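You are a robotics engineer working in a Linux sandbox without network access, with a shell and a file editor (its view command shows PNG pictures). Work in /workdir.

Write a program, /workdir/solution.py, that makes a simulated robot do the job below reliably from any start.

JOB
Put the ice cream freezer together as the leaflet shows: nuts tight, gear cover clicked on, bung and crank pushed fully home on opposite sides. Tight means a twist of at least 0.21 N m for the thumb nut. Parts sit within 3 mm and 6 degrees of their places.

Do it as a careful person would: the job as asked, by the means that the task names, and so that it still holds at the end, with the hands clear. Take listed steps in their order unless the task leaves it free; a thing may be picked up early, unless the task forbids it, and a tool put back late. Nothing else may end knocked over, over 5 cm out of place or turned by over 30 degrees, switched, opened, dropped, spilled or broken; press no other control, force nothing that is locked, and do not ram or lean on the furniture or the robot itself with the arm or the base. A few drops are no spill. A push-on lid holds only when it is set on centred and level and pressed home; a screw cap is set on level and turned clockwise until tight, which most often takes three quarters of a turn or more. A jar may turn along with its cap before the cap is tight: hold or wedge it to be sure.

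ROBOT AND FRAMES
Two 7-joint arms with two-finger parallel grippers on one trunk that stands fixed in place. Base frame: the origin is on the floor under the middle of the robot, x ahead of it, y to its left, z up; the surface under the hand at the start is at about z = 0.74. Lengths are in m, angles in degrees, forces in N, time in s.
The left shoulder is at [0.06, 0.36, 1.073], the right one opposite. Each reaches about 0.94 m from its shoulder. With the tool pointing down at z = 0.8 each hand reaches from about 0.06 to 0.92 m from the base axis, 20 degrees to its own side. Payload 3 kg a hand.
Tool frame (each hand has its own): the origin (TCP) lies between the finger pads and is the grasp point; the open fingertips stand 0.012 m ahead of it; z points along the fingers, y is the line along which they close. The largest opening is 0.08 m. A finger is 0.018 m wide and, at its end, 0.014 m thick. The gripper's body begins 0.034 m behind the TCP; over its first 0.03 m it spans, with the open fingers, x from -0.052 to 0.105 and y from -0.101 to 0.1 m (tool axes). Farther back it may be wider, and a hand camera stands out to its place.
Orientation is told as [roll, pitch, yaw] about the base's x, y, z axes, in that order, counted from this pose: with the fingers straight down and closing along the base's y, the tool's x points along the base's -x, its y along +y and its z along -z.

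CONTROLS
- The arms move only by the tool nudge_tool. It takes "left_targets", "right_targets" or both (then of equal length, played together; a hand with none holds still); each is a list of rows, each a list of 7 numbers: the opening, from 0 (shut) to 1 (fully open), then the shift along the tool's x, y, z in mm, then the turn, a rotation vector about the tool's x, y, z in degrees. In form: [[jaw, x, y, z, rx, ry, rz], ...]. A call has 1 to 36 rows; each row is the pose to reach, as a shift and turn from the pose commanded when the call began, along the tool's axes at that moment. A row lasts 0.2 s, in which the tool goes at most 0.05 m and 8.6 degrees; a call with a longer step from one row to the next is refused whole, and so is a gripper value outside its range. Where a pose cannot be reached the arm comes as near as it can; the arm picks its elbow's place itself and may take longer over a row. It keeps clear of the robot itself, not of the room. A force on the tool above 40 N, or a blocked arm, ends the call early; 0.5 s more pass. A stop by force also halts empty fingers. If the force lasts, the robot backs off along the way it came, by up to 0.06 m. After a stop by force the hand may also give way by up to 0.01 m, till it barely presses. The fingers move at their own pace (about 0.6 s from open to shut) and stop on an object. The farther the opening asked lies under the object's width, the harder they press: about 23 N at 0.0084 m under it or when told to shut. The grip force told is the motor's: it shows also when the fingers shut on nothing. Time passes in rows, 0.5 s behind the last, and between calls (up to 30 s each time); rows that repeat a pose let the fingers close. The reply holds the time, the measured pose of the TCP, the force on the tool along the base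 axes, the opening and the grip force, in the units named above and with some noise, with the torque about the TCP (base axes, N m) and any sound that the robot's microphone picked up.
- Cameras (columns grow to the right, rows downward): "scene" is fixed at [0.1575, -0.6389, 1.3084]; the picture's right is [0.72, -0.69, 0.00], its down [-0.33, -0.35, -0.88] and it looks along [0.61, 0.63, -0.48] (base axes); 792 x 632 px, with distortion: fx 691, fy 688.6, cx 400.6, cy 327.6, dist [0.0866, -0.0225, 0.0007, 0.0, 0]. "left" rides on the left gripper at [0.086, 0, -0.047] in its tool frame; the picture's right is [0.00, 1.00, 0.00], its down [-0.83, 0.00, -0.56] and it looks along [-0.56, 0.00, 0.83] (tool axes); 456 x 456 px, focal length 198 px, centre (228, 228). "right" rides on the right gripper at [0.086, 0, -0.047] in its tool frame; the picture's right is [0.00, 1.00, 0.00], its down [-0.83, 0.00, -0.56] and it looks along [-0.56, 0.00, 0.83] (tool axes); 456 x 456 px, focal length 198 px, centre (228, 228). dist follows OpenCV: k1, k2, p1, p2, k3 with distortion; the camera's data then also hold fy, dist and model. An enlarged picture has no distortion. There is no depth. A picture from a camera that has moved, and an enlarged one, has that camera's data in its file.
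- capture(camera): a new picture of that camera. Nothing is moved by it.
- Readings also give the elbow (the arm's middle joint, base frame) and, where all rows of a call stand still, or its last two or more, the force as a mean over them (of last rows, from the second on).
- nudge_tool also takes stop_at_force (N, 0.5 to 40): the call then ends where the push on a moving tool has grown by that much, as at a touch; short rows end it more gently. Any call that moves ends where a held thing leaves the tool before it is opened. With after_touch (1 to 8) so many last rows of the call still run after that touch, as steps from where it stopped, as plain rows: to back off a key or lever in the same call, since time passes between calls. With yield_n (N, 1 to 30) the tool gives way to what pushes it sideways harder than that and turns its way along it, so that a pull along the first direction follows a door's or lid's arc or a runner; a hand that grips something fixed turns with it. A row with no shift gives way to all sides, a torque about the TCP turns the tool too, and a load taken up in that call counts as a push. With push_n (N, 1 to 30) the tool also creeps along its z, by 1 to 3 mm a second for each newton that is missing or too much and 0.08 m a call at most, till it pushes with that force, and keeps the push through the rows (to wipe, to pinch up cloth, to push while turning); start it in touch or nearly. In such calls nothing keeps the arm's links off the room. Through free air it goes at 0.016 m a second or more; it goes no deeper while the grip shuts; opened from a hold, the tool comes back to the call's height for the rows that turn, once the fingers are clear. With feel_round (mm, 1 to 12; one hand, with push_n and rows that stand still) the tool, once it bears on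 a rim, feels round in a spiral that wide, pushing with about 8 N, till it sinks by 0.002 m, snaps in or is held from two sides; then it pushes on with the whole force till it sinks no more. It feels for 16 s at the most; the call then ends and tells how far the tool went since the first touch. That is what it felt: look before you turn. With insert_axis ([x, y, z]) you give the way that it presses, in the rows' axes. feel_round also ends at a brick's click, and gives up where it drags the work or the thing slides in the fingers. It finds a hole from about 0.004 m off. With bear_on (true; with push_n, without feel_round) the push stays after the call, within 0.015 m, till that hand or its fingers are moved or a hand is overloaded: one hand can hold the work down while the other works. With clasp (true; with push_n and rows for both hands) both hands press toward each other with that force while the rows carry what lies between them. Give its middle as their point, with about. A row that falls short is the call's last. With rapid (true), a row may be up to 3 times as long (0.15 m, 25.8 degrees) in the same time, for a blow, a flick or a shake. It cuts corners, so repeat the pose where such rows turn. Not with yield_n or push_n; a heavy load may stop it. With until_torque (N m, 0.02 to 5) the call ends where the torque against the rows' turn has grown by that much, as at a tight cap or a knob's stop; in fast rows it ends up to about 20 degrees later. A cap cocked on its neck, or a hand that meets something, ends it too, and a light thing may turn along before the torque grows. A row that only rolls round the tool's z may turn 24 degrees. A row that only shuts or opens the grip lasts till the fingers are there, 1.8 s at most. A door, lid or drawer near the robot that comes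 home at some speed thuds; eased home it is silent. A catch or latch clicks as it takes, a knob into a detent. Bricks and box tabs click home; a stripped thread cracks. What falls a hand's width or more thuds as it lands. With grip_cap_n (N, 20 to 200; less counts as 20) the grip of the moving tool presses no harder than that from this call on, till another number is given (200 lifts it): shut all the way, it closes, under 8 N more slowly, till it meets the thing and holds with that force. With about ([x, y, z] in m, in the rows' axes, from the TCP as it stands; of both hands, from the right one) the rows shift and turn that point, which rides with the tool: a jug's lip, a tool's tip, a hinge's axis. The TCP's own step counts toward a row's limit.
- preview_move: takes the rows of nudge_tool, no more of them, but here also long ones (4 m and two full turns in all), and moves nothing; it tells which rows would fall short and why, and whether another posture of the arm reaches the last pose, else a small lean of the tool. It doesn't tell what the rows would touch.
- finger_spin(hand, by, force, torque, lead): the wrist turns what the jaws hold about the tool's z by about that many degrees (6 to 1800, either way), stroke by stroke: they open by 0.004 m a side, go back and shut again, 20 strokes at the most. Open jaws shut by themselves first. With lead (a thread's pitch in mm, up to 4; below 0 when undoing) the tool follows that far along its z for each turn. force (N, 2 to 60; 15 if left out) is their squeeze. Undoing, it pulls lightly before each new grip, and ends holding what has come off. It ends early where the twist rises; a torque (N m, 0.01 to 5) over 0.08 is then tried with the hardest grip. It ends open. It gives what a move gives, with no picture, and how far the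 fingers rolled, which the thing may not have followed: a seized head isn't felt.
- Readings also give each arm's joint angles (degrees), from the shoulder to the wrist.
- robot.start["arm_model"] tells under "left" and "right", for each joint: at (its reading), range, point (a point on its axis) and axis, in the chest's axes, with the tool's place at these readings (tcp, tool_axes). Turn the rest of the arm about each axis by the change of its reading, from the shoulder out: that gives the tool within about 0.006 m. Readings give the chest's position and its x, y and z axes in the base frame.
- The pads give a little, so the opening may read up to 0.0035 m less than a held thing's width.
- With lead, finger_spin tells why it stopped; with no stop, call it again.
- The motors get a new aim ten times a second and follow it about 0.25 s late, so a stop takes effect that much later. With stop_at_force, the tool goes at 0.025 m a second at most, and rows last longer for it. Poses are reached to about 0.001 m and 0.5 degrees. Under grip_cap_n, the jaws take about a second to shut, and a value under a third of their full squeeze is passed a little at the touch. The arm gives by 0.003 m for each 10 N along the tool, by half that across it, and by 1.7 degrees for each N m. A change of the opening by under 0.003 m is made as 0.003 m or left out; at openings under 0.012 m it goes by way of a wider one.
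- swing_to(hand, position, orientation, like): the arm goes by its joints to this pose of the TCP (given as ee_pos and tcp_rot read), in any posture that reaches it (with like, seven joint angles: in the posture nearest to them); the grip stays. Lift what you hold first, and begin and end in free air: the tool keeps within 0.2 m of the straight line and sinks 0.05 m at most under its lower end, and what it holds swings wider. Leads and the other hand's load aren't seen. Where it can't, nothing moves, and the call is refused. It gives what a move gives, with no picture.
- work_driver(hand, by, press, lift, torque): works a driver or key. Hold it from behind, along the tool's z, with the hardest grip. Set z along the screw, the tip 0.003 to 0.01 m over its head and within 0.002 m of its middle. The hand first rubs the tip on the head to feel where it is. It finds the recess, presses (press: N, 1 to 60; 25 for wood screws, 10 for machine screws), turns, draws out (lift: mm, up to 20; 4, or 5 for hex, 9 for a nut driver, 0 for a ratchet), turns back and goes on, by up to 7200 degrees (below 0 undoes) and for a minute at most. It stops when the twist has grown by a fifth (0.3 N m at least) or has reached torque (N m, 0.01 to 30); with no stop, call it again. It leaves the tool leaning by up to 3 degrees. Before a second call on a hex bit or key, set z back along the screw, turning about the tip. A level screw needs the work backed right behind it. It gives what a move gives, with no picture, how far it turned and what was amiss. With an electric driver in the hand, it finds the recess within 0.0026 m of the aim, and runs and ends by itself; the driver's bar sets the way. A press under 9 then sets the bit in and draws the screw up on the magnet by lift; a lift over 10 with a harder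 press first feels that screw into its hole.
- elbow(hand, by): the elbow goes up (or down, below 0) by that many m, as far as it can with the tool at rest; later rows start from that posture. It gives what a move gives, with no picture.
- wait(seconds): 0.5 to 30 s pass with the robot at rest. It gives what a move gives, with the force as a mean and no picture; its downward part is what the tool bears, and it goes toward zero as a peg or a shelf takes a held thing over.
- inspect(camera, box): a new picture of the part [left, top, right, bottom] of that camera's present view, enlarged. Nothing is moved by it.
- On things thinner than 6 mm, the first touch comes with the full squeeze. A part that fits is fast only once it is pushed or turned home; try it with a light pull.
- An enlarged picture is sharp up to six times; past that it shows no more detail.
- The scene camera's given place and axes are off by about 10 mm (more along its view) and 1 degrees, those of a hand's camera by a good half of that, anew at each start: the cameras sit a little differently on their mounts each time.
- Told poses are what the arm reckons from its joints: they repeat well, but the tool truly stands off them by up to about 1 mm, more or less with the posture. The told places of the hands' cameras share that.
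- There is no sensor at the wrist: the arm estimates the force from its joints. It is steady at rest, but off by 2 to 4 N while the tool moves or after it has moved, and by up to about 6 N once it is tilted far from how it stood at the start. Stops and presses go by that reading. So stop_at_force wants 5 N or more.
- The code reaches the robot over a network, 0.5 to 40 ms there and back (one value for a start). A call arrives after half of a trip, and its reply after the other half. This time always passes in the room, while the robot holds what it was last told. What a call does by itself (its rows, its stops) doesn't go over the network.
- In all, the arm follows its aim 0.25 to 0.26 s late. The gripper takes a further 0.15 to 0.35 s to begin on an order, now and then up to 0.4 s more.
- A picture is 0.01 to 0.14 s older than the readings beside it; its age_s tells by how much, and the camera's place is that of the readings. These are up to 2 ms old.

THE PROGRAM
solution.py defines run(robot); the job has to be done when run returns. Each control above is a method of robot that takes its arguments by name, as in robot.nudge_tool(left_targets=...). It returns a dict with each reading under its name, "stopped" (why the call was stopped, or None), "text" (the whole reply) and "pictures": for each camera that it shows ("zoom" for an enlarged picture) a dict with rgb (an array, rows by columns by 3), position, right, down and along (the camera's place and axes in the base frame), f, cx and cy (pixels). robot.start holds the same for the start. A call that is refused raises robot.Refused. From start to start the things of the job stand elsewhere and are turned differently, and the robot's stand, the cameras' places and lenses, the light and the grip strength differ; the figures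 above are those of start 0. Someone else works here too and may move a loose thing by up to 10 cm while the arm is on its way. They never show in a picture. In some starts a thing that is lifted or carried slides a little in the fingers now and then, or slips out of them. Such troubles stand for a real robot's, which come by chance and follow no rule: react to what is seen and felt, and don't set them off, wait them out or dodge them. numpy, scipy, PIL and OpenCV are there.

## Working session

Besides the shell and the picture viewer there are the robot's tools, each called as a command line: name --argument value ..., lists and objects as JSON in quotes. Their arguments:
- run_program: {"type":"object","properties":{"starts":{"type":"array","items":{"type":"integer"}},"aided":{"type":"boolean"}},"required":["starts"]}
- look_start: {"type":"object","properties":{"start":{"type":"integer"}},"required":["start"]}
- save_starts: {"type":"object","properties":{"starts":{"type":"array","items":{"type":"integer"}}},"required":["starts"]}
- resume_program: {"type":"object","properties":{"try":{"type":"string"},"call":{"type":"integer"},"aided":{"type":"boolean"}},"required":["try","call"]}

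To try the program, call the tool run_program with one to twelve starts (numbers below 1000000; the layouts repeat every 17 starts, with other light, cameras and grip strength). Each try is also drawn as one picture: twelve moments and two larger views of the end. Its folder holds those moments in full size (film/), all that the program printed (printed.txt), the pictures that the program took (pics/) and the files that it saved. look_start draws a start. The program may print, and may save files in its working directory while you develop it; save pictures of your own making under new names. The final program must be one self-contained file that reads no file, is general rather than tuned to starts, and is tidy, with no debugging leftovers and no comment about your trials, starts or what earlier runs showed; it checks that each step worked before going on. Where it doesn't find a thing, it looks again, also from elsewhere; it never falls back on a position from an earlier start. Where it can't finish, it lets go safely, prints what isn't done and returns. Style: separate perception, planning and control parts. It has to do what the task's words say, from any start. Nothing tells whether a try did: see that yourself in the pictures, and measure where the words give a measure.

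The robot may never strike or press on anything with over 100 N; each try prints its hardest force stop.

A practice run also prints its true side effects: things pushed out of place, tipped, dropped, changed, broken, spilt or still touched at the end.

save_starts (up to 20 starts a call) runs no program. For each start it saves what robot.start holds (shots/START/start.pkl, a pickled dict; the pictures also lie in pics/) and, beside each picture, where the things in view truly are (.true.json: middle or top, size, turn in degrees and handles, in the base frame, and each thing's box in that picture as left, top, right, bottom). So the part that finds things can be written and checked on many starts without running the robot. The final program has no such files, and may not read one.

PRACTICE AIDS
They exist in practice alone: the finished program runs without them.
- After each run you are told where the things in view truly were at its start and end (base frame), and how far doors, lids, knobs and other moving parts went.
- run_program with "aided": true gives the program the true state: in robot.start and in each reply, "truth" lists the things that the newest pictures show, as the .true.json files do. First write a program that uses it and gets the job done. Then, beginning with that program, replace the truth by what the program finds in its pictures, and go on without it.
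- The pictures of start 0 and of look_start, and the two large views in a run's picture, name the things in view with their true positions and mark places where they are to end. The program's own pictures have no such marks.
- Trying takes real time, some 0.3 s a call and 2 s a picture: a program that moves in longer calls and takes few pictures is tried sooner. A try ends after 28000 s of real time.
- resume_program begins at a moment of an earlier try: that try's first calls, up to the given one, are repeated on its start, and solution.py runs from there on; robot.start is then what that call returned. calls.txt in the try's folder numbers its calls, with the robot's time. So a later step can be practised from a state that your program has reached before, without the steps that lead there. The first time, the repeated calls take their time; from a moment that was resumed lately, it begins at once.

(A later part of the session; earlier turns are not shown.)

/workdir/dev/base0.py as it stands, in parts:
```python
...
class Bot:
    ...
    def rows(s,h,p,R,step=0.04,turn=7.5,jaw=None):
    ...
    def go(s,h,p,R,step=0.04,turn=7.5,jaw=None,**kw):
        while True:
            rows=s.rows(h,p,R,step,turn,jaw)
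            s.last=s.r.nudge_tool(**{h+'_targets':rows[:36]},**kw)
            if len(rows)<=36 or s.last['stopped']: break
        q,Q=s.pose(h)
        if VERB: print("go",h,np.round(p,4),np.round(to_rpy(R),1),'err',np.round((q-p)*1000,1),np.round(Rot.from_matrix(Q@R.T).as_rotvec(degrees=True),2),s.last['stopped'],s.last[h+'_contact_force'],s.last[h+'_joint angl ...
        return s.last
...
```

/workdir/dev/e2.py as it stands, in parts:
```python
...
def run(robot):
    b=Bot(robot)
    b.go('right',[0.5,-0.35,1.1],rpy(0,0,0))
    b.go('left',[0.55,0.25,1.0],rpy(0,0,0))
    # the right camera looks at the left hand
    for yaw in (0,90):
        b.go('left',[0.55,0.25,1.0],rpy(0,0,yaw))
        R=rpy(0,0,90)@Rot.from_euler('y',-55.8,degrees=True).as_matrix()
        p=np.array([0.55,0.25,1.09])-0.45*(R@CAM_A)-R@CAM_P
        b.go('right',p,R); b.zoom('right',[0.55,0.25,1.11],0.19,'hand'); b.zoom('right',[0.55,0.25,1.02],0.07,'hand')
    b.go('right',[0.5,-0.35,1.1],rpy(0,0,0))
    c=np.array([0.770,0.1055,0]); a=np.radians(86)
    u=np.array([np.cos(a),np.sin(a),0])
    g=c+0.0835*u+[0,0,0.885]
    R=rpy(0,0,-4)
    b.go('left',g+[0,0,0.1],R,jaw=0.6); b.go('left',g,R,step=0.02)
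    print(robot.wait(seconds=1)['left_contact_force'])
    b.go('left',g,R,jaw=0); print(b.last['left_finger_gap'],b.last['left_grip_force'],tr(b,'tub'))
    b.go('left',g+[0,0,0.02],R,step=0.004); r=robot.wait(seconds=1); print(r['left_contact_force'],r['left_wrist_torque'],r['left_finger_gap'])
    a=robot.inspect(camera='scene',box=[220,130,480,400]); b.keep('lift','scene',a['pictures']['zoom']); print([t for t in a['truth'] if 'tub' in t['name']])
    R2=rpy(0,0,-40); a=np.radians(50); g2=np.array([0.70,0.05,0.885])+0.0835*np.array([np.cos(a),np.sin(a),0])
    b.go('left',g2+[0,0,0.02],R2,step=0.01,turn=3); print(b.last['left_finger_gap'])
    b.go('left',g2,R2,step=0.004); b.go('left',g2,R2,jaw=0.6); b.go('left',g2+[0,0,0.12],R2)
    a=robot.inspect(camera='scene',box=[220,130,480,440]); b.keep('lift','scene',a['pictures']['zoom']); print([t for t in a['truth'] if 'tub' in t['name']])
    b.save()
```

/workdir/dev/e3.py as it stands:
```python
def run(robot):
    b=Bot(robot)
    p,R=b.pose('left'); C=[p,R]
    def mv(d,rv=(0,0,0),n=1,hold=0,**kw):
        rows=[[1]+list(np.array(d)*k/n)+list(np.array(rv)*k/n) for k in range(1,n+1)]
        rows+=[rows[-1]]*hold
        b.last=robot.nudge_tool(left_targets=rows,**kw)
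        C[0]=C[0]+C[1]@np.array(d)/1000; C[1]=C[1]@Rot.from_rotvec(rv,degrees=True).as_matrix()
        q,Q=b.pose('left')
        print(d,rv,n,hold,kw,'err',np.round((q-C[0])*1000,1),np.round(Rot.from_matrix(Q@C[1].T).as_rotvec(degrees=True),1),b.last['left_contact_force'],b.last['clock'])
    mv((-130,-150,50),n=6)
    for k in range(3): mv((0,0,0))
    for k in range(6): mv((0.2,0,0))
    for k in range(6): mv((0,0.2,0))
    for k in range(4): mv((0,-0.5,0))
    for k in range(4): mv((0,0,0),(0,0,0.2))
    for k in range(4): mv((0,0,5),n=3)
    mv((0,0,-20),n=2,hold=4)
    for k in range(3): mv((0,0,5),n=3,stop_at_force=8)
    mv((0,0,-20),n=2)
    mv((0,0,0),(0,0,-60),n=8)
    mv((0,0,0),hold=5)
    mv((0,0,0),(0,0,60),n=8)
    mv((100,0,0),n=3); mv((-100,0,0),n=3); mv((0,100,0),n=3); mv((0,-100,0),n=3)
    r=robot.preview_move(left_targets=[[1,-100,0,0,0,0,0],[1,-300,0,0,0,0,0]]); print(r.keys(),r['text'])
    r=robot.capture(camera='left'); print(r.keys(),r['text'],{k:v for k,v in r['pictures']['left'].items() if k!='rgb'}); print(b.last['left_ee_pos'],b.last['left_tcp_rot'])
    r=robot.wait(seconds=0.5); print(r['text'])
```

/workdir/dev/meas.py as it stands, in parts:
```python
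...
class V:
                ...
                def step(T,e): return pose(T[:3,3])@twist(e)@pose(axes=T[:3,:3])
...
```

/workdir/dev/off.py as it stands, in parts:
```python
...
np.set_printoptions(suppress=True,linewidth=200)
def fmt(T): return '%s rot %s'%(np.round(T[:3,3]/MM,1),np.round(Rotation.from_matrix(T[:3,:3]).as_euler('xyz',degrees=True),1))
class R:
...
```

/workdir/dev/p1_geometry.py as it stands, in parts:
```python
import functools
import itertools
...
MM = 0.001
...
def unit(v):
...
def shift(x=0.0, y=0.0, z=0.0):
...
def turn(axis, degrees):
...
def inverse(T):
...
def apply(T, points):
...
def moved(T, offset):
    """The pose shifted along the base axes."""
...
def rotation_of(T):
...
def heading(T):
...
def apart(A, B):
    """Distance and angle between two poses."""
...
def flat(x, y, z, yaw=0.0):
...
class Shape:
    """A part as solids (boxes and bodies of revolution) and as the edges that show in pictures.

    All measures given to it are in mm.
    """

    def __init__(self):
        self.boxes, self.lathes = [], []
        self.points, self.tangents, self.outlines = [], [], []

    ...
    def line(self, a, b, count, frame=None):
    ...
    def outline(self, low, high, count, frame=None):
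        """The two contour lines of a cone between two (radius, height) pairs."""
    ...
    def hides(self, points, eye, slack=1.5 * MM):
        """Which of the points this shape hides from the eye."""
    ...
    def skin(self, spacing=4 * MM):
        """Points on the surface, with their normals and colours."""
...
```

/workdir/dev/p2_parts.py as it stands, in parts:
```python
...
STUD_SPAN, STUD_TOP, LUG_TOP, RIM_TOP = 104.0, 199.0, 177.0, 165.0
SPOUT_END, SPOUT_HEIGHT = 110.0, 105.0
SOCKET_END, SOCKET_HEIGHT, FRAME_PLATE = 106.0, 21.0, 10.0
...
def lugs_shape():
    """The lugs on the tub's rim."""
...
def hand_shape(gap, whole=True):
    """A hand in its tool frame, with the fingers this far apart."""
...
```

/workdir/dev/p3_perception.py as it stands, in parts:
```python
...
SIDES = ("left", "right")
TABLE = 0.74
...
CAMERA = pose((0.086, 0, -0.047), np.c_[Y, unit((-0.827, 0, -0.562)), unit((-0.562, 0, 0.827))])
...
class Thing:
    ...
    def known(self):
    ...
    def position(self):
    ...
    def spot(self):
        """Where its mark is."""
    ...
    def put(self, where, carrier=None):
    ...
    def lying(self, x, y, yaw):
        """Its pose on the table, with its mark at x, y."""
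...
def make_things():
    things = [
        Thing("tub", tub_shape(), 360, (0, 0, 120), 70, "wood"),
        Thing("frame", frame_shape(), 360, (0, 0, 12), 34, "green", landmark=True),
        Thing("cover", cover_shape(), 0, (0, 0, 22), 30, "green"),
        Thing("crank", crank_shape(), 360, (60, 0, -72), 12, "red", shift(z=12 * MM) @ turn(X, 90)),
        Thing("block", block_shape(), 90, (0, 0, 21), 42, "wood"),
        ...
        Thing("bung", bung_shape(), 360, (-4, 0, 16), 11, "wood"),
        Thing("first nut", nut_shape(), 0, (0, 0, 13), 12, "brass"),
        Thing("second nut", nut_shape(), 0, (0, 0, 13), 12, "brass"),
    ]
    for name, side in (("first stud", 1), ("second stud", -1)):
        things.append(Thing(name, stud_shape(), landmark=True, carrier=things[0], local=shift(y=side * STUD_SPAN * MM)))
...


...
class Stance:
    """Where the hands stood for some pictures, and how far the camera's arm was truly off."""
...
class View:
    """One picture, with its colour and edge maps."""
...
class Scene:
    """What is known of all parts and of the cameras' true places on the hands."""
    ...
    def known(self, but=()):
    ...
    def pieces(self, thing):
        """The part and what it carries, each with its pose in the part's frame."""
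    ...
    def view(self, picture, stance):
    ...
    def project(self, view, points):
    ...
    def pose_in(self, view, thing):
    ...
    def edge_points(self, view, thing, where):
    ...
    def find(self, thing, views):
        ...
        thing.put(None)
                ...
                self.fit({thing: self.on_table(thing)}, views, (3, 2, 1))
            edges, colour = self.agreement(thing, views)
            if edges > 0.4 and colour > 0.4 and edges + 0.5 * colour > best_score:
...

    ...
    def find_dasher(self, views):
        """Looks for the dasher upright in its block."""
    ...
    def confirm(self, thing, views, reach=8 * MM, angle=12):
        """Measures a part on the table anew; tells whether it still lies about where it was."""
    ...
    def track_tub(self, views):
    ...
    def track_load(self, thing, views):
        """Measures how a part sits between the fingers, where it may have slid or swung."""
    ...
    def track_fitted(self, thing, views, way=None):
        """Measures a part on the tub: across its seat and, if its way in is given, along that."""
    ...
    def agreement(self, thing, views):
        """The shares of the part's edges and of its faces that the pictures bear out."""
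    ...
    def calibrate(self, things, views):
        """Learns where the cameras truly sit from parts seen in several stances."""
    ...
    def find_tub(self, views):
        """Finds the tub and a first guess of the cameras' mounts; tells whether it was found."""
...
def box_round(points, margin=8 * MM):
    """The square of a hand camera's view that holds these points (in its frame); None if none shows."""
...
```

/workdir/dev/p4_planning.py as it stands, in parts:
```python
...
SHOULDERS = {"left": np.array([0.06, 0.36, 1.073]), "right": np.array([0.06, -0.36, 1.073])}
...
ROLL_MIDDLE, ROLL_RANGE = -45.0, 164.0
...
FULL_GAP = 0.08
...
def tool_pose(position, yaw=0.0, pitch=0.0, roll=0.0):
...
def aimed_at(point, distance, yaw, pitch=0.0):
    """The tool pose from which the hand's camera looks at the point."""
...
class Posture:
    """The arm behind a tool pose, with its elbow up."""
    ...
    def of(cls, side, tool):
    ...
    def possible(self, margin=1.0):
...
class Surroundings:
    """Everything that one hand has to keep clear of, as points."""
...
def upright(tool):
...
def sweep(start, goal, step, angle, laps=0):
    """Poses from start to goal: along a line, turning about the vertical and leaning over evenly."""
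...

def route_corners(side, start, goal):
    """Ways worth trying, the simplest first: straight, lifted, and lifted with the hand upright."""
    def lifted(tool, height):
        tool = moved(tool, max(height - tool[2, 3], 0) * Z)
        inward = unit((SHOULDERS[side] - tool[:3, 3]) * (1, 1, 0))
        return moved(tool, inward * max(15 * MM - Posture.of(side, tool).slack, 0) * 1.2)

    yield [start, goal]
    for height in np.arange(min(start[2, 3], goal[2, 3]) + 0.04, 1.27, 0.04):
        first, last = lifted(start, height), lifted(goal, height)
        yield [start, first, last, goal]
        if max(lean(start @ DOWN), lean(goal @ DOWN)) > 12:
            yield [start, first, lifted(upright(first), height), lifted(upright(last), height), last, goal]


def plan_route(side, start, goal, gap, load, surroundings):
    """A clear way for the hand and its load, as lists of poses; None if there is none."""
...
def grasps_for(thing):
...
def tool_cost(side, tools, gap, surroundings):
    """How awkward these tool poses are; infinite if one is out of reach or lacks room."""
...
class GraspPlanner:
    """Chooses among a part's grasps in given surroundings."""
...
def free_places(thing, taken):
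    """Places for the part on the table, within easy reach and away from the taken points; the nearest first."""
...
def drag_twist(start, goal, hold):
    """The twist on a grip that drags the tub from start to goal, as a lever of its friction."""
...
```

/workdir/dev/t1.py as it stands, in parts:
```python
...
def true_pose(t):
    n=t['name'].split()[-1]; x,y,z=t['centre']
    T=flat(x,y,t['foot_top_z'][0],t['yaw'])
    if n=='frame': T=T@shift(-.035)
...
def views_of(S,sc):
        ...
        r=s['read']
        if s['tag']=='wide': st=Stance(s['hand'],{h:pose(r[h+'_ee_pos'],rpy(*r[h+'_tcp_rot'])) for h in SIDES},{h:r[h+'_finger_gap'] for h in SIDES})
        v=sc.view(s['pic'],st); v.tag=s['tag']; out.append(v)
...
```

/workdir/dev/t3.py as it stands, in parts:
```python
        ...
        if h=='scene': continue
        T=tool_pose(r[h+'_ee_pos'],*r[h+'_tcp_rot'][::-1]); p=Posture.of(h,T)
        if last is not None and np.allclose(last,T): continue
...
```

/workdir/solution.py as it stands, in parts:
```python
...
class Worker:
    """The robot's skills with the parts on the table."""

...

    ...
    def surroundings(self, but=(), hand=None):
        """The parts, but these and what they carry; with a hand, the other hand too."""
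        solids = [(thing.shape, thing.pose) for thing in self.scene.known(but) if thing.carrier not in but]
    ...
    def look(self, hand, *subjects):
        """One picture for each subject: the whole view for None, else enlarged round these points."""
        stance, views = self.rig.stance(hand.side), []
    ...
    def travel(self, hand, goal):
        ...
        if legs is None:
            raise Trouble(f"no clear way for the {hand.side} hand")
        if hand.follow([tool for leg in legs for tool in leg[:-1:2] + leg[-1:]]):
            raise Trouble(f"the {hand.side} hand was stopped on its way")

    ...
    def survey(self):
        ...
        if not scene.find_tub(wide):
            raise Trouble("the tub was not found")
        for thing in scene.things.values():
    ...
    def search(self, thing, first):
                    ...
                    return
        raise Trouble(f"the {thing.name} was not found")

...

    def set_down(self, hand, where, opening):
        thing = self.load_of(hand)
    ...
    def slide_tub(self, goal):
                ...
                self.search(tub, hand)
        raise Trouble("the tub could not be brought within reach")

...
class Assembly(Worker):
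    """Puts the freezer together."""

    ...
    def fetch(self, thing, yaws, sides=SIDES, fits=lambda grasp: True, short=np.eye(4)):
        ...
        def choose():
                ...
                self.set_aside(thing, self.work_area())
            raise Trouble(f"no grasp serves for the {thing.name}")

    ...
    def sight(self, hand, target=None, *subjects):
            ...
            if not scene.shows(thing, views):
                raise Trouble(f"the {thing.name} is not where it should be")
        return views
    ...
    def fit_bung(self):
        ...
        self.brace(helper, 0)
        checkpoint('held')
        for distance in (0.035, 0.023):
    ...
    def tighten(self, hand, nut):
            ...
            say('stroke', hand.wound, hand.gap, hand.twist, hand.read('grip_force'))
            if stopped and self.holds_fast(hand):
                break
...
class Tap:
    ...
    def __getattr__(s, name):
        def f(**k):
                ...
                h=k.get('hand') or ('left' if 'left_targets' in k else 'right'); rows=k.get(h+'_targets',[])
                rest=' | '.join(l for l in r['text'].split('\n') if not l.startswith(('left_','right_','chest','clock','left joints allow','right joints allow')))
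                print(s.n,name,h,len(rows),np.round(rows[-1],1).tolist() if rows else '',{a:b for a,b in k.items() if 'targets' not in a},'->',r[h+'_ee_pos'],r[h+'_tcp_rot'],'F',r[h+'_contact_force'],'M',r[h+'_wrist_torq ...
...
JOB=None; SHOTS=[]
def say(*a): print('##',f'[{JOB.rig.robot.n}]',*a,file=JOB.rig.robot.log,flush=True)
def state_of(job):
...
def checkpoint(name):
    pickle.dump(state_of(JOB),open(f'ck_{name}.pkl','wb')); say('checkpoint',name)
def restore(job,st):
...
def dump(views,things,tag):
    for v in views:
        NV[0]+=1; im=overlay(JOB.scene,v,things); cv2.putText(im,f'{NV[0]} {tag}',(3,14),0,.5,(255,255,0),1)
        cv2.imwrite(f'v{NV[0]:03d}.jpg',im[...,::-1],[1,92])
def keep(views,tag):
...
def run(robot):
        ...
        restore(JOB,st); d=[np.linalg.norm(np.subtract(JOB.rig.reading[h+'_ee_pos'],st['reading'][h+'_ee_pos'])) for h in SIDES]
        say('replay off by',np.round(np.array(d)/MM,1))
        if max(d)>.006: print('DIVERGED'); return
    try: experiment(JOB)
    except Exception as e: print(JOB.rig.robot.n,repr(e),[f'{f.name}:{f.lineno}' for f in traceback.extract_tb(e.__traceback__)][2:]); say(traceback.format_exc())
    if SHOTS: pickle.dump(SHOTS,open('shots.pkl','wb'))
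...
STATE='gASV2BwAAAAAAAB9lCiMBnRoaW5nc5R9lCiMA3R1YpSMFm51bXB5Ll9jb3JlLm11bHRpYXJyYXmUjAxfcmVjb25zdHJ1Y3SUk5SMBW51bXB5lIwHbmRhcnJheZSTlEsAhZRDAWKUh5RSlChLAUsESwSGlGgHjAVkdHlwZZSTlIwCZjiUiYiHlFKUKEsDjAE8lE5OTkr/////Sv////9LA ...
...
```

```bash
cd /workdir/dev; python3 - <<'EOF'
def sub(path, pairs):
    s=open(path).read()
    for a,b in pairs:
        assert s.count(a)==1,(path,a,s.count(a))
        s=s.replace(a,b)
    open(path,'w').write(s)
sub('p4_planning.py',[
('''def route_corners(side, start, goal):
    """Ways worth trying, the simplest first: straight, lifted, and lifted with the hand upright."""
    def lifted(tool, height):
        tool = moved(tool, max(height - tool[2, 3], 0) * Z)
        inward = unit((SHOULDERS[side] - tool[:3, 3]) * (1, 1, 0))
        return moved(tool, inward * max(15 * MM - Posture.of(side, tool).slack, 0) * 1.2)

''','''def lifted(side, tool, height):
    """The tool raised to at least that height, and drawn in as far as the arm needs."""
    tool = moved(tool, max(height - tool[2, 3], 0) * Z)
    inward = unit((SHOULDERS[side] - tool[:3, 3]) * (1, 1, 0))
    return moved(tool, inward * max(15 * MM - Posture.of(side, tool).slack, 0) * 1.2)


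def route_corners(side, start, goal):
    """Ways worth trying, the simplest first: straight, lifted, and lifted with the hand upright."""
'''),
('first, last = lifted(start, height), lifted(goal, height)','first, last = lifted(side, start, height), lifted(side, goal, height)'),
('lifted(upright(first), height), lifted(upright(last), height)','lifted(side, upright(first), height), lifted(side, upright(last), height)'),
])
EOF
cat > p5_control.py <<'EOF'


# ----------------------------------------------------------------------------
# Control: moves the hands and takes pictures
# ----------------------------------------------------------------------------

class Trouble(Exception):
    """Something went otherwise than planned."""


class Rig:
    """The robot with its newest readings."""

    def __init__(self, robot):
        self.robot, self.reading = robot, robot.start
        self.hands = {side: Hand(self, side) for side in SIDES}
        self.clicks = 0

    def act(self, control, **arguments):
        """Runs a control; tells why it stopped early, if it did."""
        try:
            self.reading = getattr(self.robot, control)(**arguments)
        except self.robot.Refused as refusal:
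            raise Trouble(f"{control} was refused: {refusal}") from None
        self.clicks += sum("click" in line for line in self.reading["text"].splitlines() if line.startswith("heard"))
        return self.reading["stopped"]

    def stance(self, side):
        return Stance(side, {key: hand.pose for key, hand in self.hands.items()},
                      {key: hand.gap for key, hand in self.hands.items()})

    def picture(self, side, box=None):
        if box is None:
            return self.robot.capture(camera=side)["pictures"][side]
        return self.robot.inspect(camera=side, box=[int(round(edge)) for edge in box])["pictures"]["zoom"]


class Hand:
    """One arm with its gripper."""

    def __init__(self, rig, side):
        self.rig, self.side = rig, side
        self.opening, self.held_width = FULL_GAP, 0.0

    def read(self, name):
        return self.rig.reading[f"{self.side}_{name}"]

    @property
    def pose(self):
        return tool_pose(self.read("ee_pos"), *self.read("tcp_rot")[::-1])

    @property
    def gap(self):
        return self.read("finger_gap")

    @property
    def slipped(self):
        """Whether the jaws have shut where they held something."""
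        return self.gap < self.held_width / 2

    @property
    def twist(self):
        """The torque on the tool against a turn about its z."""
        return -float(self.pose[:3, 2] @ self.read("wrist_torque"))

    @property
    def wound(self):
        """How far the wrist is turned about the tool's z from the middle of its range."""
        return (self.read("joint angles")[6] - ROLL_MIDDLE) * (1 if self.side == "right" else -1)

    def play(self, rows, **options):
        """Plays rows of shift (mm) and turn; tells why the call stopped, if it did."""
        targets = [[self.opening / FULL_GAP, *map(float, row)] for row in rows]
        stopped = self.rig.act("nudge_tool", **{f"{self.side}_targets": targets}, **options)
        if self.slipped:
            raise Trouble(f"the load slipped out of the {self.side} hand")
        return stopped

    def follow(self, poses, **options):
        while poses:
            steps = [inverse(self.pose) @ tool for tool in poses[:36]]
            steps = list(itertools.takewhile(lambda step: np.linalg.norm(rotation_of(step)) < 165, steps))
            if stopped := self.play([np.r_[step[:3, 3] / MM, rotation_of(step)] for step in steps], **options):
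                return stopped
            distance, angle = apart(self.pose, poses[len(steps) - 1])
            if distance > 0.015 or angle > 5:
                raise Trouble(f"the {self.side} arm fell short")
            poses = poses[len(steps):]
        return None

    def move(self, goal, step=0.02, angle=6.0, **options):
        return self.follow(sweep(self.pose, goal, step, angle), **options)

    def shift_by(self, offset, step=0.02, **options):
        return self.move(moved(self.pose, offset), step, **options)

    def set_jaws(self, opening):
        if opening != self.opening:
            self.opening, self.held_width = opening, 0.0
            self.play(np.zeros((2, 6)))

    def take_hold(self, width):
        """Shuts the jaws; tells whether they met something about that wide."""
        self.set_jaws(0.0)
        if max(width - 4.5 * MM, MM) < self.gap < width + 2.5 * MM:
            self.held_width = self.gap
        return self.held_width > 0

    def roll(self, degrees, opening, step=24.0, lead=0.0, **options):
        """Sets the jaws and turns the hand about its axis, going ahead by the lead for each turn."""
        self.opening, count = opening, max(int(np.ceil(abs(degrees) / step)), 1)
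        angles = np.r_[0, 0, np.arange(1, count + 1) / count * degrees]
        return self.play([(0, 0, lead / MM * angle / 360, 0, 0, angle) for angle in angles], **options)

    def feel_for_hole(self, way):
        """Feels round with the load, pushing it along the way, till it sinks in."""
        axis = [float(part) for part in self.pose[:3, :3].T @ way]
        self.play(np.zeros((2, 6)), push_n=9, feel_round=3, insert_axis=axis)

    def press(self, point, way, force):
        """Presses on the point with the fingertips, along the way; tells whether the force was reached."""
        corners = np.array([(9, 0, 12), (-9, 0, 12)]) * MM @ self.pose[:3, :3].T
        touching = pose(point - max(corners, key=lambda corner: corner @ way), self.pose[:3, :3])
        self.move(moved(touching, -6 * MM * way), step=0.008)
        stopped = self.move(moved(touching, 0.046 * way), step=1.5 * MM, stop_at_force=force)
        self.shift_by(-0.02 * way, step=0.008)
        return bool(stopped)
EOF
cat > p6_job.py <<'EOF'


# ----------------------------------------------------------------------------
# Skills: looking, travelling, picking up and setting down
# ----------------------------------------------------------------------------

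PARKED = {"left": tool_pose((0.42, 0.50, 1.12), -25, 5), "right": tool_pose((0.42, -0.50, 1.12), 25, 5)}
LOOKOUTS = {
    "left": [tool_pose((0.60, 0.42, 1.12)), tool_pose((0.66, 0.30, 1.12), -70), tool_pose((0.66, 0.12, 1.12), 45, 10)],
    "right": [tool_pose((0.62, -0.32, 1.12)), tool_pose((0.66, -0.17, 1.12), 70), tool_pose((0.62, -0.02, 1.12), -45, 10)],
}
TABLE_MIDDLE = np.array([(0.62, -0.1, 0.8), (0.62, 0.26, 0.8), (0.9, -0.1, 0.9), (0.9, 0.26, 0.9)])
HOVER, ABOVE_ALL = 0.07, 1.0


class Worker:
    """The robot's skills with the parts on the table."""

    def __init__(self, robot):
        self.rig, self.scene = Rig(robot), Scene()
        self.hands, self.tub = self.rig.hands, self.scene["tub"]
        self.bracing = None
        self.last_seen, self.picked_from = {}, {}

    def other(self, hand):
        return self.hands["right" if hand.side == "left" else "left"]

    def load_of(self, hand):
        return next((thing for thing in self.scene.known() if thing.carrier is hand), None)

    def surroundings(self, but=(), hand=None):
        """The parts, but these and what they carry; with a hand, the other hand too."""
        solids = [(thing.shape, thing.pose) for thing in self.scene.known(but) if thing.carrier not in but]
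        if hand:
            solids.append((hand_shape(round(self.other(hand).gap, 3)), self.other(hand).pose))
        return Surroundings(solids)

    # Travelling

    def travel(self, hand, goal):
        load = self.load_of(hand)
        around = self.surroundings([load] if load else [], hand)
        legs = plan_route(hand.side, hand.pose, goal, max(hand.gap, hand.opening), load, around)
        if legs is None:
            raise Trouble(f"no clear way for the {hand.side} hand")
        if hand.follow([tool for leg in legs for tool in leg[:-1:2] + leg[-1:]]):
            raise Trouble(f"the {hand.side} hand was stopped on its way")

    def park(self, hand):
        if hand is not self.bracing and apart(hand.pose, PARKED[hand.side])[0] > 0.02:
            self.travel(hand, PARKED[hand.side])

    def reach(self, tools, opening, sides=SIDES):
        """Brings a free hand to the handiest of these tool poses; gives that hand."""
        around, options = self.surroundings(), []
        for hand, tool in itertools.product((self.hands[side] for side in sides), tools):
            distance, angle = apart(hand.pose, tool)
            options.append((tool_cost(hand.side, [tool], opening, around) + 3 * distance + angle / 100, hand, tool))
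        cost, hand, tool = min(options, key=lambda option: option[0])
        if not np.isfinite(cost):
            raise Trouble("no hand has room at the tub")
        self.park(self.other(hand))
        hand.opening = opening
        self.travel(hand, tool)
        return hand

    # Looking

    def look(self, hand, *subjects):
        """One picture for each subject: the whole view for None, else enlarged round these points."""
        stance, views = self.rig.stance(hand.side), []
        camera = hand.pose @ CAMERA @ twist(self.scene.mounts[hand.side])
        for points in subjects:
            box = None if points is None else box_round(apply(inverse(camera), points))
            if points is None or box is not None:
                views.append(self.scene.view(self.rig.picture(hand.side, box), stance))
        return views

    def survey(self):
        """Finds the parts and calibrates both cameras on them."""
        scene, wide, close = self.scene, [], []
        for side, hand in self.hands.items():
            self.park(self.other(hand))
            for lookout in LOOKOUTS[side]:
                self.travel(hand, lookout)
                views = self.look(hand, None, TABLE_MIDDLE)
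                wide.append(views[0])
                close += views[1:]
        if not scene.find_tub(wide):
            raise Trouble("the tub was not found")
        for thing in scene.things.values():
            if not thing.known:
                self.find(thing, wide)
        scene.calibrate([thing for thing in scene.known() if thing.carrier is None], wide + close)

    def find(self, thing, views):
        if thing.name != "dasher":
            return self.scene.find(thing, views)
        block = self.scene["block"]
        if not (block.known and self.scene.confirm(block, views)):
            self.scene.find(block, views)
        return self.scene.find_dasher(views)

    def lose(self, thing):
        """Forgets where a part is; gives the trouble that this means."""
        self.last_seen[thing] = thing.position
        thing.put(None)
        return Trouble(f"the {thing.name} is not where it should be")

    def search(self, thing):
        """Looks for a part from one lookout after the other."""
        near, views = self.last_seen.get(thing, TABLE_MIDDLE.mean(0)), []
        for side in SIDES if near[1] > 0 else SIDES[::-1]:
            hand = self.hands[side]
            self.park(self.other(hand))
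            for lookout in sorted(LOOKOUTS[side], key=lambda tool: np.linalg.norm(tool[:2, 3] - near[:2])):
                self.travel(hand, lookout)
                views += self.look(hand, None)
                if len(views) > 1 and self.find(thing, views):
                    return
        raise Trouble(f"the {thing.name} was not found")

    # Picking up and setting down

    def grip(self, hand, thing, grasp):
        self.park(self.other(hand))
        hand.opening = grasp.opening
        self.travel(hand, moved(thing.pose @ grasp.tool, HOVER * Z))
        views = self.look(hand, thing.outline)
        if not (self.scene.track_fitted if thing.carrier is self.tub else self.scene.confirm)(thing, views):
            raise self.lose(thing)
        goal = thing.pose @ grasp.tool
        hand.move(moved(goal, 0.035 * Z))
        stopped = hand.move(moved(goal, 0.008 * Z), stop_at_force=10) or hand.move(goal, stop_at_force=10)
        if stopped or not hand.take_hold(grasp.width):
            self.let_go(hand, grasp.opening)
            raise self.lose(thing)
        if thing.carrier is not self.tub:
            self.picked_from[thing] = thing.pose, thing.carrier
        seen = inverse(hand.pose) @ thing.pose
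        thing.put(hand.pose @ shift(y=-apply(seen, grasp.tool[:3, 3])[1]) @ seen, hand)

    def let_go(self, hand, opening, carrier=None, way=Z, distance=0.06):
        if load := self.load_of(hand):
            load.put(load.pose, carrier)
        hand.set_jaws(opening)
        hand.shift_by(way * 0.015, step=0.008)
        hand.shift_by(way * (distance - 0.015))

    def check_load(self, hand, views=None):
        thing = self.load_of(hand)
        if not self.scene.track_load(thing, views or self.look(hand, thing.outline)):
            raise Trouble(f"the {thing.name} does not sit well in the hand")

    def pick_up(self, thing, choice):
        hand = self.hands[choice.side]
        self.grip(hand, thing, choice.grasp)
        hand.shift_by(0.01 * Z, step=0.005)
        hand.shift_by(0.02 * Z, step=0.01)
        self.check_load(hand)
        return hand

    def set_down(self, hand, where, carrier=None):
        thing = self.load_of(hand)
        self.travel(hand, moved(where @ inverse(thing.local), 0.025 * Z))
        hand.move(moved(where @ inverse(thing.local), -0.5 * MM * Z), stop_at_force=8)
        self.let_go(hand, hand.gap + 0.02)
        thing.put(where, carrier)
        if not self.scene.confirm(thing, self.look(hand, thing.outline)):
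            raise self.lose(thing)

    def slide_tub(self, goal):
        """Slides and turns the tub, held by its rim or by a lug."""
        tub = self.tub

        def cost(side, grasp):
            tools = [where @ grasp.tool for where in [tub.pose] + sweep(tub.pose, goal, 0.04, 20)]
            if np.ptp([Posture.of(side, tool).roll for tool in tools]) > 200:
                return np.inf
            return (grasp.cost + 60 * drag_twist(tub.pose, goal, grasp.tool)
                    + tool_cost(side, tools[:1], grasp.opening, own) + tool_cost(side, tools, grasp.opening, around))

        for _ in range(4):
            distance, angle = apart(tub.pose, goal)
            if distance < 0.015 and angle < 7:
                return
            around = self.surroundings([tub])
            own = Surroundings([(lugs_shape() if piece is tub else piece.shape, piece.pose) for piece in self.scene.pieces(tub)])
            options = [(cost(side, grasp), side, grasp) for side in SIDES for grasp in grasps_for(tub)]
            least, side, grasp = min(options, key=lambda option: option[0])
            if not np.isfinite(least):
                break
            hand = self.hands[side]
            self.grip(hand, tub, grasp)
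            hold = inverse(tub.local)
            hand.follow([moved(where @ hold, 2 * MM * Z) for where in sweep(tub.pose, goal, 0.008, 3)] + [goal @ hold])
            self.let_go(hand, grasp.opening, distance=0.1)
            tub.put(tub.lying(*tub.position[:2], tub.yaw))
            if not self.scene.confirm(tub, self.look(hand, None), 0.028, 12):
                raise self.lose(tub)
        raise Trouble("the tub could not be brought within reach")

    # Getting out of trouble

    def recover(self):
        """Frees both hands and takes them up: a load goes back to where it was picked up."""
        self.rig.act("wait", seconds=1)
        self.bracing = None
        for hand in self.hands.values():
            load = self.load_of(hand)
            if load and (hand.slipped or load is self.tub):
                self.lose(load)
            if not self.load_of(hand):
                hand.set_jaws(min(max(hand.opening, hand.gap + 0.012), FULL_GAP))
                if hand.pose[2, 3] < ABOVE_ALL - 0.01:
                    self.travel(hand, lifted(hand.side, hand.pose, ABOVE_ALL))
        for hand in self.hands.values():
            if load := self.load_of(hand):
                self.park(self.other(hand))
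                self.set_down(hand, *self.picked_from[load])

    def persist(self, task, *arguments, tries=8):
        """Does the task; after a trouble it frees the hands and starts the task again."""
        for remaining in reversed(range(tries)):
            try:
                if remaining < tries - 1:
                    self.recover()
                return task(*arguments)
            except Trouble:
                if not remaining:
                    raise

    def withdraw(self):
        """Lets go of everything, without dropping it, and takes the hands away."""
        with contextlib.suppress(Trouble):
            self.persist(self.recover, tries=2)
        for hand in self.hands.values():
            with contextlib.suppress(Trouble):
                if self.load_of(hand):
                    hand.move(moved(hand.pose, (TABLE - hand.pose[2, 3]) * Z), stop_at_force=8)
                    self.let_go(hand, min(hand.gap + 0.02, FULL_GAP))
                self.park(hand)
EOF
cat > p7_assembly.py <<'EOF'


# ----------------------------------------------------------------------------
# The job, step by step as the leaflet shows it
# ----------------------------------------------------------------------------

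BUNG_STATION = flat(0.708, 0.085, TABLE, -68)
BUILD_STATION = flat(0.672, 0.052, TABLE, -135)
FRAME_SEAT = 178.0
NUT_PITCH, NUT_OPENING, NUT_STROKE = 1.0 * MM, 0.036, 300.0
TIGHT = 0.25


@dataclass
class Brace:
    """Poses on the tub in which the open fingers of one hand take up a sideways push."""

    side: str
    tools: list
    opening: float


@dataclass
class Place:
    """Where a part goes, in the tub's frame, and how it gets there.

    It is lined up with its guide at the given distances from its seat, has surely gone in once it
    is nearer than engaged, and is let go no nearer than release.
    """

    position: tuple
    guide: str
    distances: tuple
    engaged: float
    release: float = -3 * MM
    way: np.ndarray = field(default_factory=lambda: -Z)
    station: np.ndarray = field(default_factory=lambda: BUILD_STATION)
    brace: Brace = None

    @property
    def pose(self):
        return pose(np.array(self.position) * MM)

    @property
    def sides(self):
        return [side for side in SIDES if not self.brace or side != self.brace.side]


AT_WALL = Brace("right", [tool_pose((0.096, 0, 0.155), 0, tilt) for tilt in (10, 0, -8)], 0.06)
AT_HUB = Brace("left", [tool_pose((-0.046, 0, 0.195), 0, tilt) for tilt in (-12, -20)], 0.03)
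PLACES = {
    "bung": Place((-SPOUT_END, 0, SPOUT_HEIGHT - 10), "tub", (0.035, 0.023), 0.012,
                  way=X, station=BUNG_STATION, brace=AT_WALL),
    "can": Place((0, 0, 14), "tub", (0.17,), 0.005),
    "dasher": Place((0, 0, 18), "can", (0.16,), 0.004),
    "lid": Place((0, 0, 146), "dasher", (0.076,), 0.008, 0.004),
    "frame": Place((0, 0, FRAME_SEAT), "tub", (0.045, 0.026), 0.004),
    "first nut": Place((0, STUD_SPAN, FRAME_SEAT + FRAME_PLATE), "first stud", (0.034, 0.02), 0.008),
    "second nut": Place((0, -STUD_SPAN, FRAME_SEAT + FRAME_PLATE), "second stud", (0.034, 0.02), 0.008),
    "gear": Place((0, 0, FRAME_SEAT + FRAME_PLATE), "dasher", (0.034,), 0.005, 0.001),
    "cover": Place((0, 0, FRAME_SEAT + 17), "frame", (0.03,), 0.006),
    "crank": Place((SOCKET_END, 0, FRAME_SEAT + SOCKET_HEIGHT), "frame", (0.056, 0.044), 0.025, 0.014,
                   way=-X, brace=AT_HUB),
}
ORDER = list(PLACES)


def turns_of(thing):
    """The turns about its axis that leave the part as it was."""
    return [turn(Z, angle) for angle in np.arange(0, 360, thing.period or 15)]


class Fitting:
    """Plans how a part gets from the table to its seat."""

    def __init__(self, thing, seat, surroundings):
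        place = PLACES[thing.name]
        back = -seat[:3, :3] @ place.way
        grasps = [grasp for grasp in grasps_for(thing) if not grasp.makeshift]
        self.planner = GraspPlanner(grasps, surroundings, place.sides)
        self.goals = [moved(seat, back * max(place.release + 2 * MM, 0)) @ spin for spin in turns_of(thing)]
        self.approach = back * place.distances[0]

    def choose(self, start):
        return self.planner.choose(start, self.goals, self.approach)


class Assembly(Worker):
    """Puts the freezer together."""

    def __init__(self, robot):
        super().__init__(robot)
        self.to_do = list(ORDER)

    def build(self):
        self.persist(self.survey, tries=3)
        first, second = self.scene["first nut"], self.scene["second nut"]
        if first.known and second.known and first.position[1] > second.position[1]:
            first.local, second.local = second.local, first.local
        while self.to_do:
            self.persist(self.fit, self.scene[self.to_do[0]])
            self.to_do.pop(0)

    def fit(self, thing):
        place = PLACES[thing.name]
        self.find_lost()
        choice = None if self.engaged(thing) else self.plan(thing)
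        if place.brace:
            self.brace(place)
        if choice:
            self.insert(thing, choice)
        self.secure(thing)
        if place.brace:
            self.stop_bracing(place)
        self.verify(thing)

    # Where the parts belong

    def seat_of(self, thing):
        """The part's pose once it is fitted, as its guide stands."""
        place = PLACES[thing.name]
        guide, seat = self.scene[place.guide], self.tub.pose @ place.pose
        if guide.kind == "stud":
            return moved(seat, (guide.position - seat[:3, 3]) * (1, 1, 0))
        if guide is self.tub:
            return seat
        spin = heading(guide.local) if guide.period else 0
        return self.tub.pose @ flat(*guide.local[:2, 3], 0, spin) @ place.pose

    def way_in(self, thing):
        return self.tub.pose[:3, :3] @ PLACES[thing.name].way

    def short(self, thing):
        """How far the part is from its seat, along its way in."""
        return float((self.seat_of(thing)[:3, 3] - thing.position) @ self.way_in(thing))

    def engaged(self, thing):
        return thing.carrier is self.tub and self.short(thing) < PLACES[thing.name].engaged

    # Getting ready

    def find_lost(self):
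        for thing in self.scene.things.values():
            if not thing.known and not self.fell_into_place(thing):
                self.search(thing)

    def fell_into_place(self, thing):
        if thing.name != self.to_do[0] or thing not in self.last_seen:
            return False
        seat = self.seat_of(thing)
        if np.linalg.norm(np.cross(self.last_seen[thing] - seat[:3, 3], self.way_in(thing))) > 0.04:
            return False
        thing.put(seat, self.tub)
        if not self.review(thing):
            thing.put(None)
        return thing.known

    def foresee(self, thing):
        """The part's fitting as it will be in its turn, with the tub at its station."""
        place, solids = PLACES[thing.name], []
        for other in self.scene.known([thing]):
            if other.name in ORDER[:ORDER.index(thing.name)]:
                solids.append((other.shape, place.station @ PLACES[other.name].pose))
            elif self.tub in (other, other.carrier):
                solids.append((other.shape, place.station @ inverse(self.tub.pose) @ other.pose))
            else:
                solids.append((other.shape, other.pose))
        return Fitting(thing, place.station @ place.pose, Surroundings(solids))

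    def tub_track(self, radius):
        """Points on the table that the tub's foot will pass within this radius of its middle."""
        stations = [self.tub.pose] + [PLACES[name].station for name in self.to_do[:2]]
        way = [self.tub.pose] + [where for a, b in zip(stations, stations[1:]) for where in sweep(a, b, 0.02, 180)]
        circle = np.array([turn(Z, angle)[:3, 0] for angle in range(0, 360, 6)])
        return np.vstack([where[:3, 3] + share * radius * circle for where in way for share in (0.3, 0.65, 1)])

    def loose(self):
        """The parts that still lie on the table."""
        return [self.scene[name] for name in self.to_do if self.scene[name].known and self.scene[name].carrier is None]

    def set_aside(self, thing):
        """Moves a part to a free place from which it can be fitted in its turn; tells whether that was possible."""
        fitting, planner = self.foresee(thing), GraspPlanner(grasps_for(thing), self.surroundings([thing]))
        if thing.name == "dasher" or not planner.choose(thing.pose, [thing.pose]):
            return False
        others = [apply(other.pose, other.shape.skin(6 * MM)[0]) for other in self.scene.known([thing])]
        options = []
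        for place in free_places(thing, np.vstack(others + [self.tub_track(0.12)]))[:240:3]:
            goals = [thing.lying(*place, thing.yaw + angle) for angle in range(0, 360, 30)]
            for group in ([goal] for goal in goals) if thing.period else [goals]:
                if (later := fitting.choose(group[0])) and (now := planner.choose(thing.pose, group)):
                    options.append((later.cost + now.cost + 8 * np.linalg.norm(place - thing.spot[:2]), now))
            if len(options) > (24 if thing.period else 8):
                break
        if options:
            choice = min(options, key=lambda option: option[0])[1]
            self.set_down(self.pick_up(thing, choice), choice.goal)
        return bool(options)

    def make_room(self, thing):
        """Moves a neighbour that keeps the hands from the part."""
        neighbours = sorted(self.loose(), key=lambda other: np.linalg.norm(other.spot - thing.spot))
        for other in neighbours + [self.tub]:
            planner = GraspPlanner(grasps_for(thing), self.surroundings([thing, other]))
            if other is thing or not planner.choose(thing.pose, [thing.pose]):
                continue
            if other is self.tub:
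                self.slide_tub(moved(other.pose, 0.06 * unit((other.position - thing.spot) * (1, 1, 0))))
                return
            if self.set_aside(other):
                return
        raise Trouble(f"no grasp serves for the {thing.name}")

    def bring_tub(self, station):
        """Clears the tub's way and its station, and slides it there."""
        track = cKDTree(self.tub_track(0.09)[:, :2])
        for thing in self.loose():
            if track.query(thing.outline[:, :2])[0].min() < 0.008:
                self.set_aside(thing)
        for thing in self.loose():
            if not self.foresee(thing).choose(thing.pose):
                self.set_aside(thing)
        self.slide_tub(station)

    def plan(self, thing):
        """The hand and the grasp for fitting the part, after moving what has to be moved."""
        station = PLACES[thing.name].station
        distance, angle = apart(self.tub.pose, station)
        if distance > 0.03 or angle > 15:
            self.bring_tub(station)
        if thing.name == "gear" and not self.review(self.scene["dasher"], along=False):
            raise Trouble("the dasher's tip does not show")
        for remedy in range(4):
            if choice := Fitting(thing, self.seat_of(thing), self.surroundings([thing])).choose(thing.pose):
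                return choice
            if remedy and not self.set_aside(thing):
                self.make_room(thing)
            self.bring_tub(station)
        raise Trouble(f"no grasp serves for the {thing.name}")

    # Putting in

    def see_tub(self, views):
        if not self.scene.track_tub(views):
            raise self.lose(self.tub)

    def brace(self, place):
        """Sets open fingers against the far side, so that the tub cannot slide away under a push."""
        brace, tub = place.brace, self.tub
        tools = [tub.pose @ moved(tool @ turn(Z, flip), 6 * MM * place.way) for tool in brace.tools for flip in (180, 0)]
        around = self.surroundings()
        hold = inverse(tub.pose) @ min(tools, key=lambda tool: tool_cost(brace.side, [tool], brace.opening, around))
        hand = self.reach([moved(tub.pose @ hold, 0.05 * Z)], brace.opening, [brace.side])
        self.see_tub(self.look(hand, tub.outline))
        if hand.move(tub.pose @ hold, stop_at_force=10):
            raise Trouble("the bracing hand met something")
        hand.move(tub.pose @ moved(hold, -9 * MM * place.way), step=0.002, stop_at_force=6)
        self.bracing = hand

    def stop_bracing(self, place):
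        hand, self.bracing = self.bracing, None
        hand.shift_by(8 * MM * self.tub.pose[:3, :3] @ place.way)
        hand.shift_by(0.07 * Z)

    def sight(self, hand, thing):
        """Measures the tub, the part's guide and the part in the hand in the same pictures."""
        guide, way = self.scene[PLACES[thing.name].guide], self.way_in(thing)
        ahead = thing.outline + way * min(self.short(thing), 0.04)
        views = self.look(hand, self.tub.outline, np.vstack([thing.outline, ahead]))
        self.check_load(hand, views)
        self.see_tub(views)
        if guide is not self.tub:
            self.scene.track_fitted(guide, views)

    def insert(self, thing, choice):
        place = PLACES[thing.name]
        spin = pose(axes=(inverse(self.seat_of(thing)) @ choice.goal)[:3, :3])
        hand = self.pick_up(thing, choice)

        def short_by(distance):
            return moved(self.seat_of(thing) @ spin, -distance * self.way_in(thing)) @ inverse(thing.local)

        self.travel(hand, short_by(place.distances[0]))
        for _ in range(3):
            for distance in place.distances:
                hand.move(short_by(distance), step=0.006)
                self.sight(hand, thing)
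                hand.move(short_by(distance), step=0.006)
            if not (distance > 0.05 and hand.move(short_by(0.025), step=0.008, stop_at_force=10)):
                hand.move(short_by(place.release), step=1.5 * MM, stop_at_force=14 if place.brace else 8)
            if self.short(thing) > place.engaged:
                hand.feel_for_hole(self.way_in(thing))
                hand.move(short_by(place.release), step=1.5 * MM, stop_at_force=14 if place.brace else 8)
            if self.short(thing) < place.engaged:
                away = {"bung": -self.way_in(thing), "crank": -hand.pose[:3, 2]}.get(thing.name, Z)
                self.let_go(hand, choice.grasp.width + 0.014, self.tub, away, 0.04)
                return
            hand.shift_by((self.short(thing) - place.distances[0]) * self.way_in(thing), step=0.006)
        raise Trouble(f"the {thing.name} does not go in")

    # Making fast

    def secure(self, thing):
        if thing.kind == "nut":
            self.tighten(thing)
        elif thing.kind == "lid":
            self.press_home(thing, (0, 0, 28), [0], 0.016)
        elif thing.kind == "cover":
            self.press_home(thing, (0, 0, 41.5), [0, -15], 0.0)
        elif thing.kind == "bung":
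            self.press_home(thing, (-18, 0, 10), [38], 0.0)
        elif thing.kind == "crank":
            self.press_home(thing, (26, 0, 0), [45, 30, 60], 0.0)

    def press_home(self, thing, point, pitches, gap):
        """Pushes the part along its way in with the fingertips, at this point of it (mm)."""
        place, way, point = PLACES[thing.name], self.way_in(thing), apply(thing.pose, np.array(point) * MM)
        yaws = [heading(pose(axes=np.c_[-way, Y, Z]))] if place.brace else range(0, 360, 15)
        tools = [tool_pose(point - 0.024 * way, yaw, pitch) for yaw in yaws for pitch in pitches]
        hand = self.reach(tools, gap + 0.014, place.sides)
        hand.set_jaws(gap)
        pressed = hand.press(point, way, 32)
        hand.set_jaws(0.04)
        thing.put(moved(thing.pose, self.short(thing) * way), self.tub)
        if not pressed:
            raise Trouble(f"the {thing.name} could not be pressed home")

    def see_nut(self, hand, nut):
        if not self.scene.track_fitted(nut, self.look(hand, nut.outline), -Z):
            raise self.lose(nut)
        return nut.position

    def tighten(self, nut):
        """Turns the nut down its stud, stroke by stroke, till the fingers feel it hold."""
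        hand = self.reach([tool_pose(nut.position + 0.04 * Z, yaw) for yaw in range(0, 360, 15)], NUT_OPENING)
        hand.roll(30 - hand.wound, NUT_OPENING)
        seen = self.see_nut(hand, nut)
        hand.roll(-180, NUT_OPENING)
        middle = (seen + self.see_nut(hand, nut)) / 2
        if hand.move(pose(middle + 0.0125 * Z, upright(hand.pose)[:3, :3]), step=0.004, stop_at_force=10):
            raise Trouble(f"the hand met the {nut.name}")
        for _ in range(12):
            hand.roll(-NUT_STROKE / 2 - hand.wound, NUT_OPENING)
            hand.roll(15, 0.0)
            if hand.gap < 0.02:
                raise self.lose(nut)
            if hand.roll(NUT_STROKE - 15, 0.0, lead=NUT_PITCH, until_torque=TIGHT + 0.03) and self.holds_fast(hand):
                nut.put(moved(nut.pose, -self.short(nut) * Z), self.tub)
                self.let_go(hand, 0.04)
                return
        raise Trouble(f"the {nut.name} does not get tight")

    @staticmethod
    def holds_fast(hand):
        """Turns on slowly; tells whether the twist rose to that of a tight nut."""
        if hand.wound > NUT_STROKE / 2 - 65:
            hand.roll(-90, NUT_OPENING)
        twists = []
        for _ in range(9):
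            hand.roll(7, 0.0, step=3.5)
            twists.append(hand.twist)
        return sorted(twists)[-2] > TIGHT

    # Checking

    def review(self, thing, along=True):
        """Looks at a part on the tub with an empty hand; tells whether it shows there."""
        top = np.r_[thing.position[:2], thing.outline[:, 2].max()]
        tools = [aimed_at(top, distance, yaw, pitch) for distance in (0.17, 0.23) for yaw in range(0, 360, 15) for pitch in (0, -20)]
        back = inverse(self.tub.pose)
        tools = [tool for tool in tools if not self.tub.shape.hides(apply(back, [top]), (back @ tool @ CAMERA)[:3, 3]).any()]
        hand = self.reach(tools, 0.06)
        views = self.look(hand, self.tub.outline, thing.outline[thing.outline[:, 2] > top[2] - 0.05])
        self.see_tub(views)
        return self.scene.track_fitted(thing, views, self.way_in(thing) if along else None)

    def verify(self, thing):
        if not self.review(thing):
            raise self.lose(thing)
        if self.short(thing) > 2 * MM:
            raise Trouble(f"the {thing.name} is not home")


def run(robot):
    job = Assembly(robot)
    try:
        job.build()
    except Trouble as trouble:
        print(f"Stopped: {trouble}. Not done: {', '.join(job.to_do)}.")
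    else:
        print("The freezer is put together.")
    finally:
        job.withdraw()
EOF
sed -i 's/^import functools/import contextlib\nimport functools/' p1_geometry.py
cat > harness.py <<'EOF'


# ---- development harness (not part of the final program) ----
import pickle, time, base64, traceback, re
class Tap:
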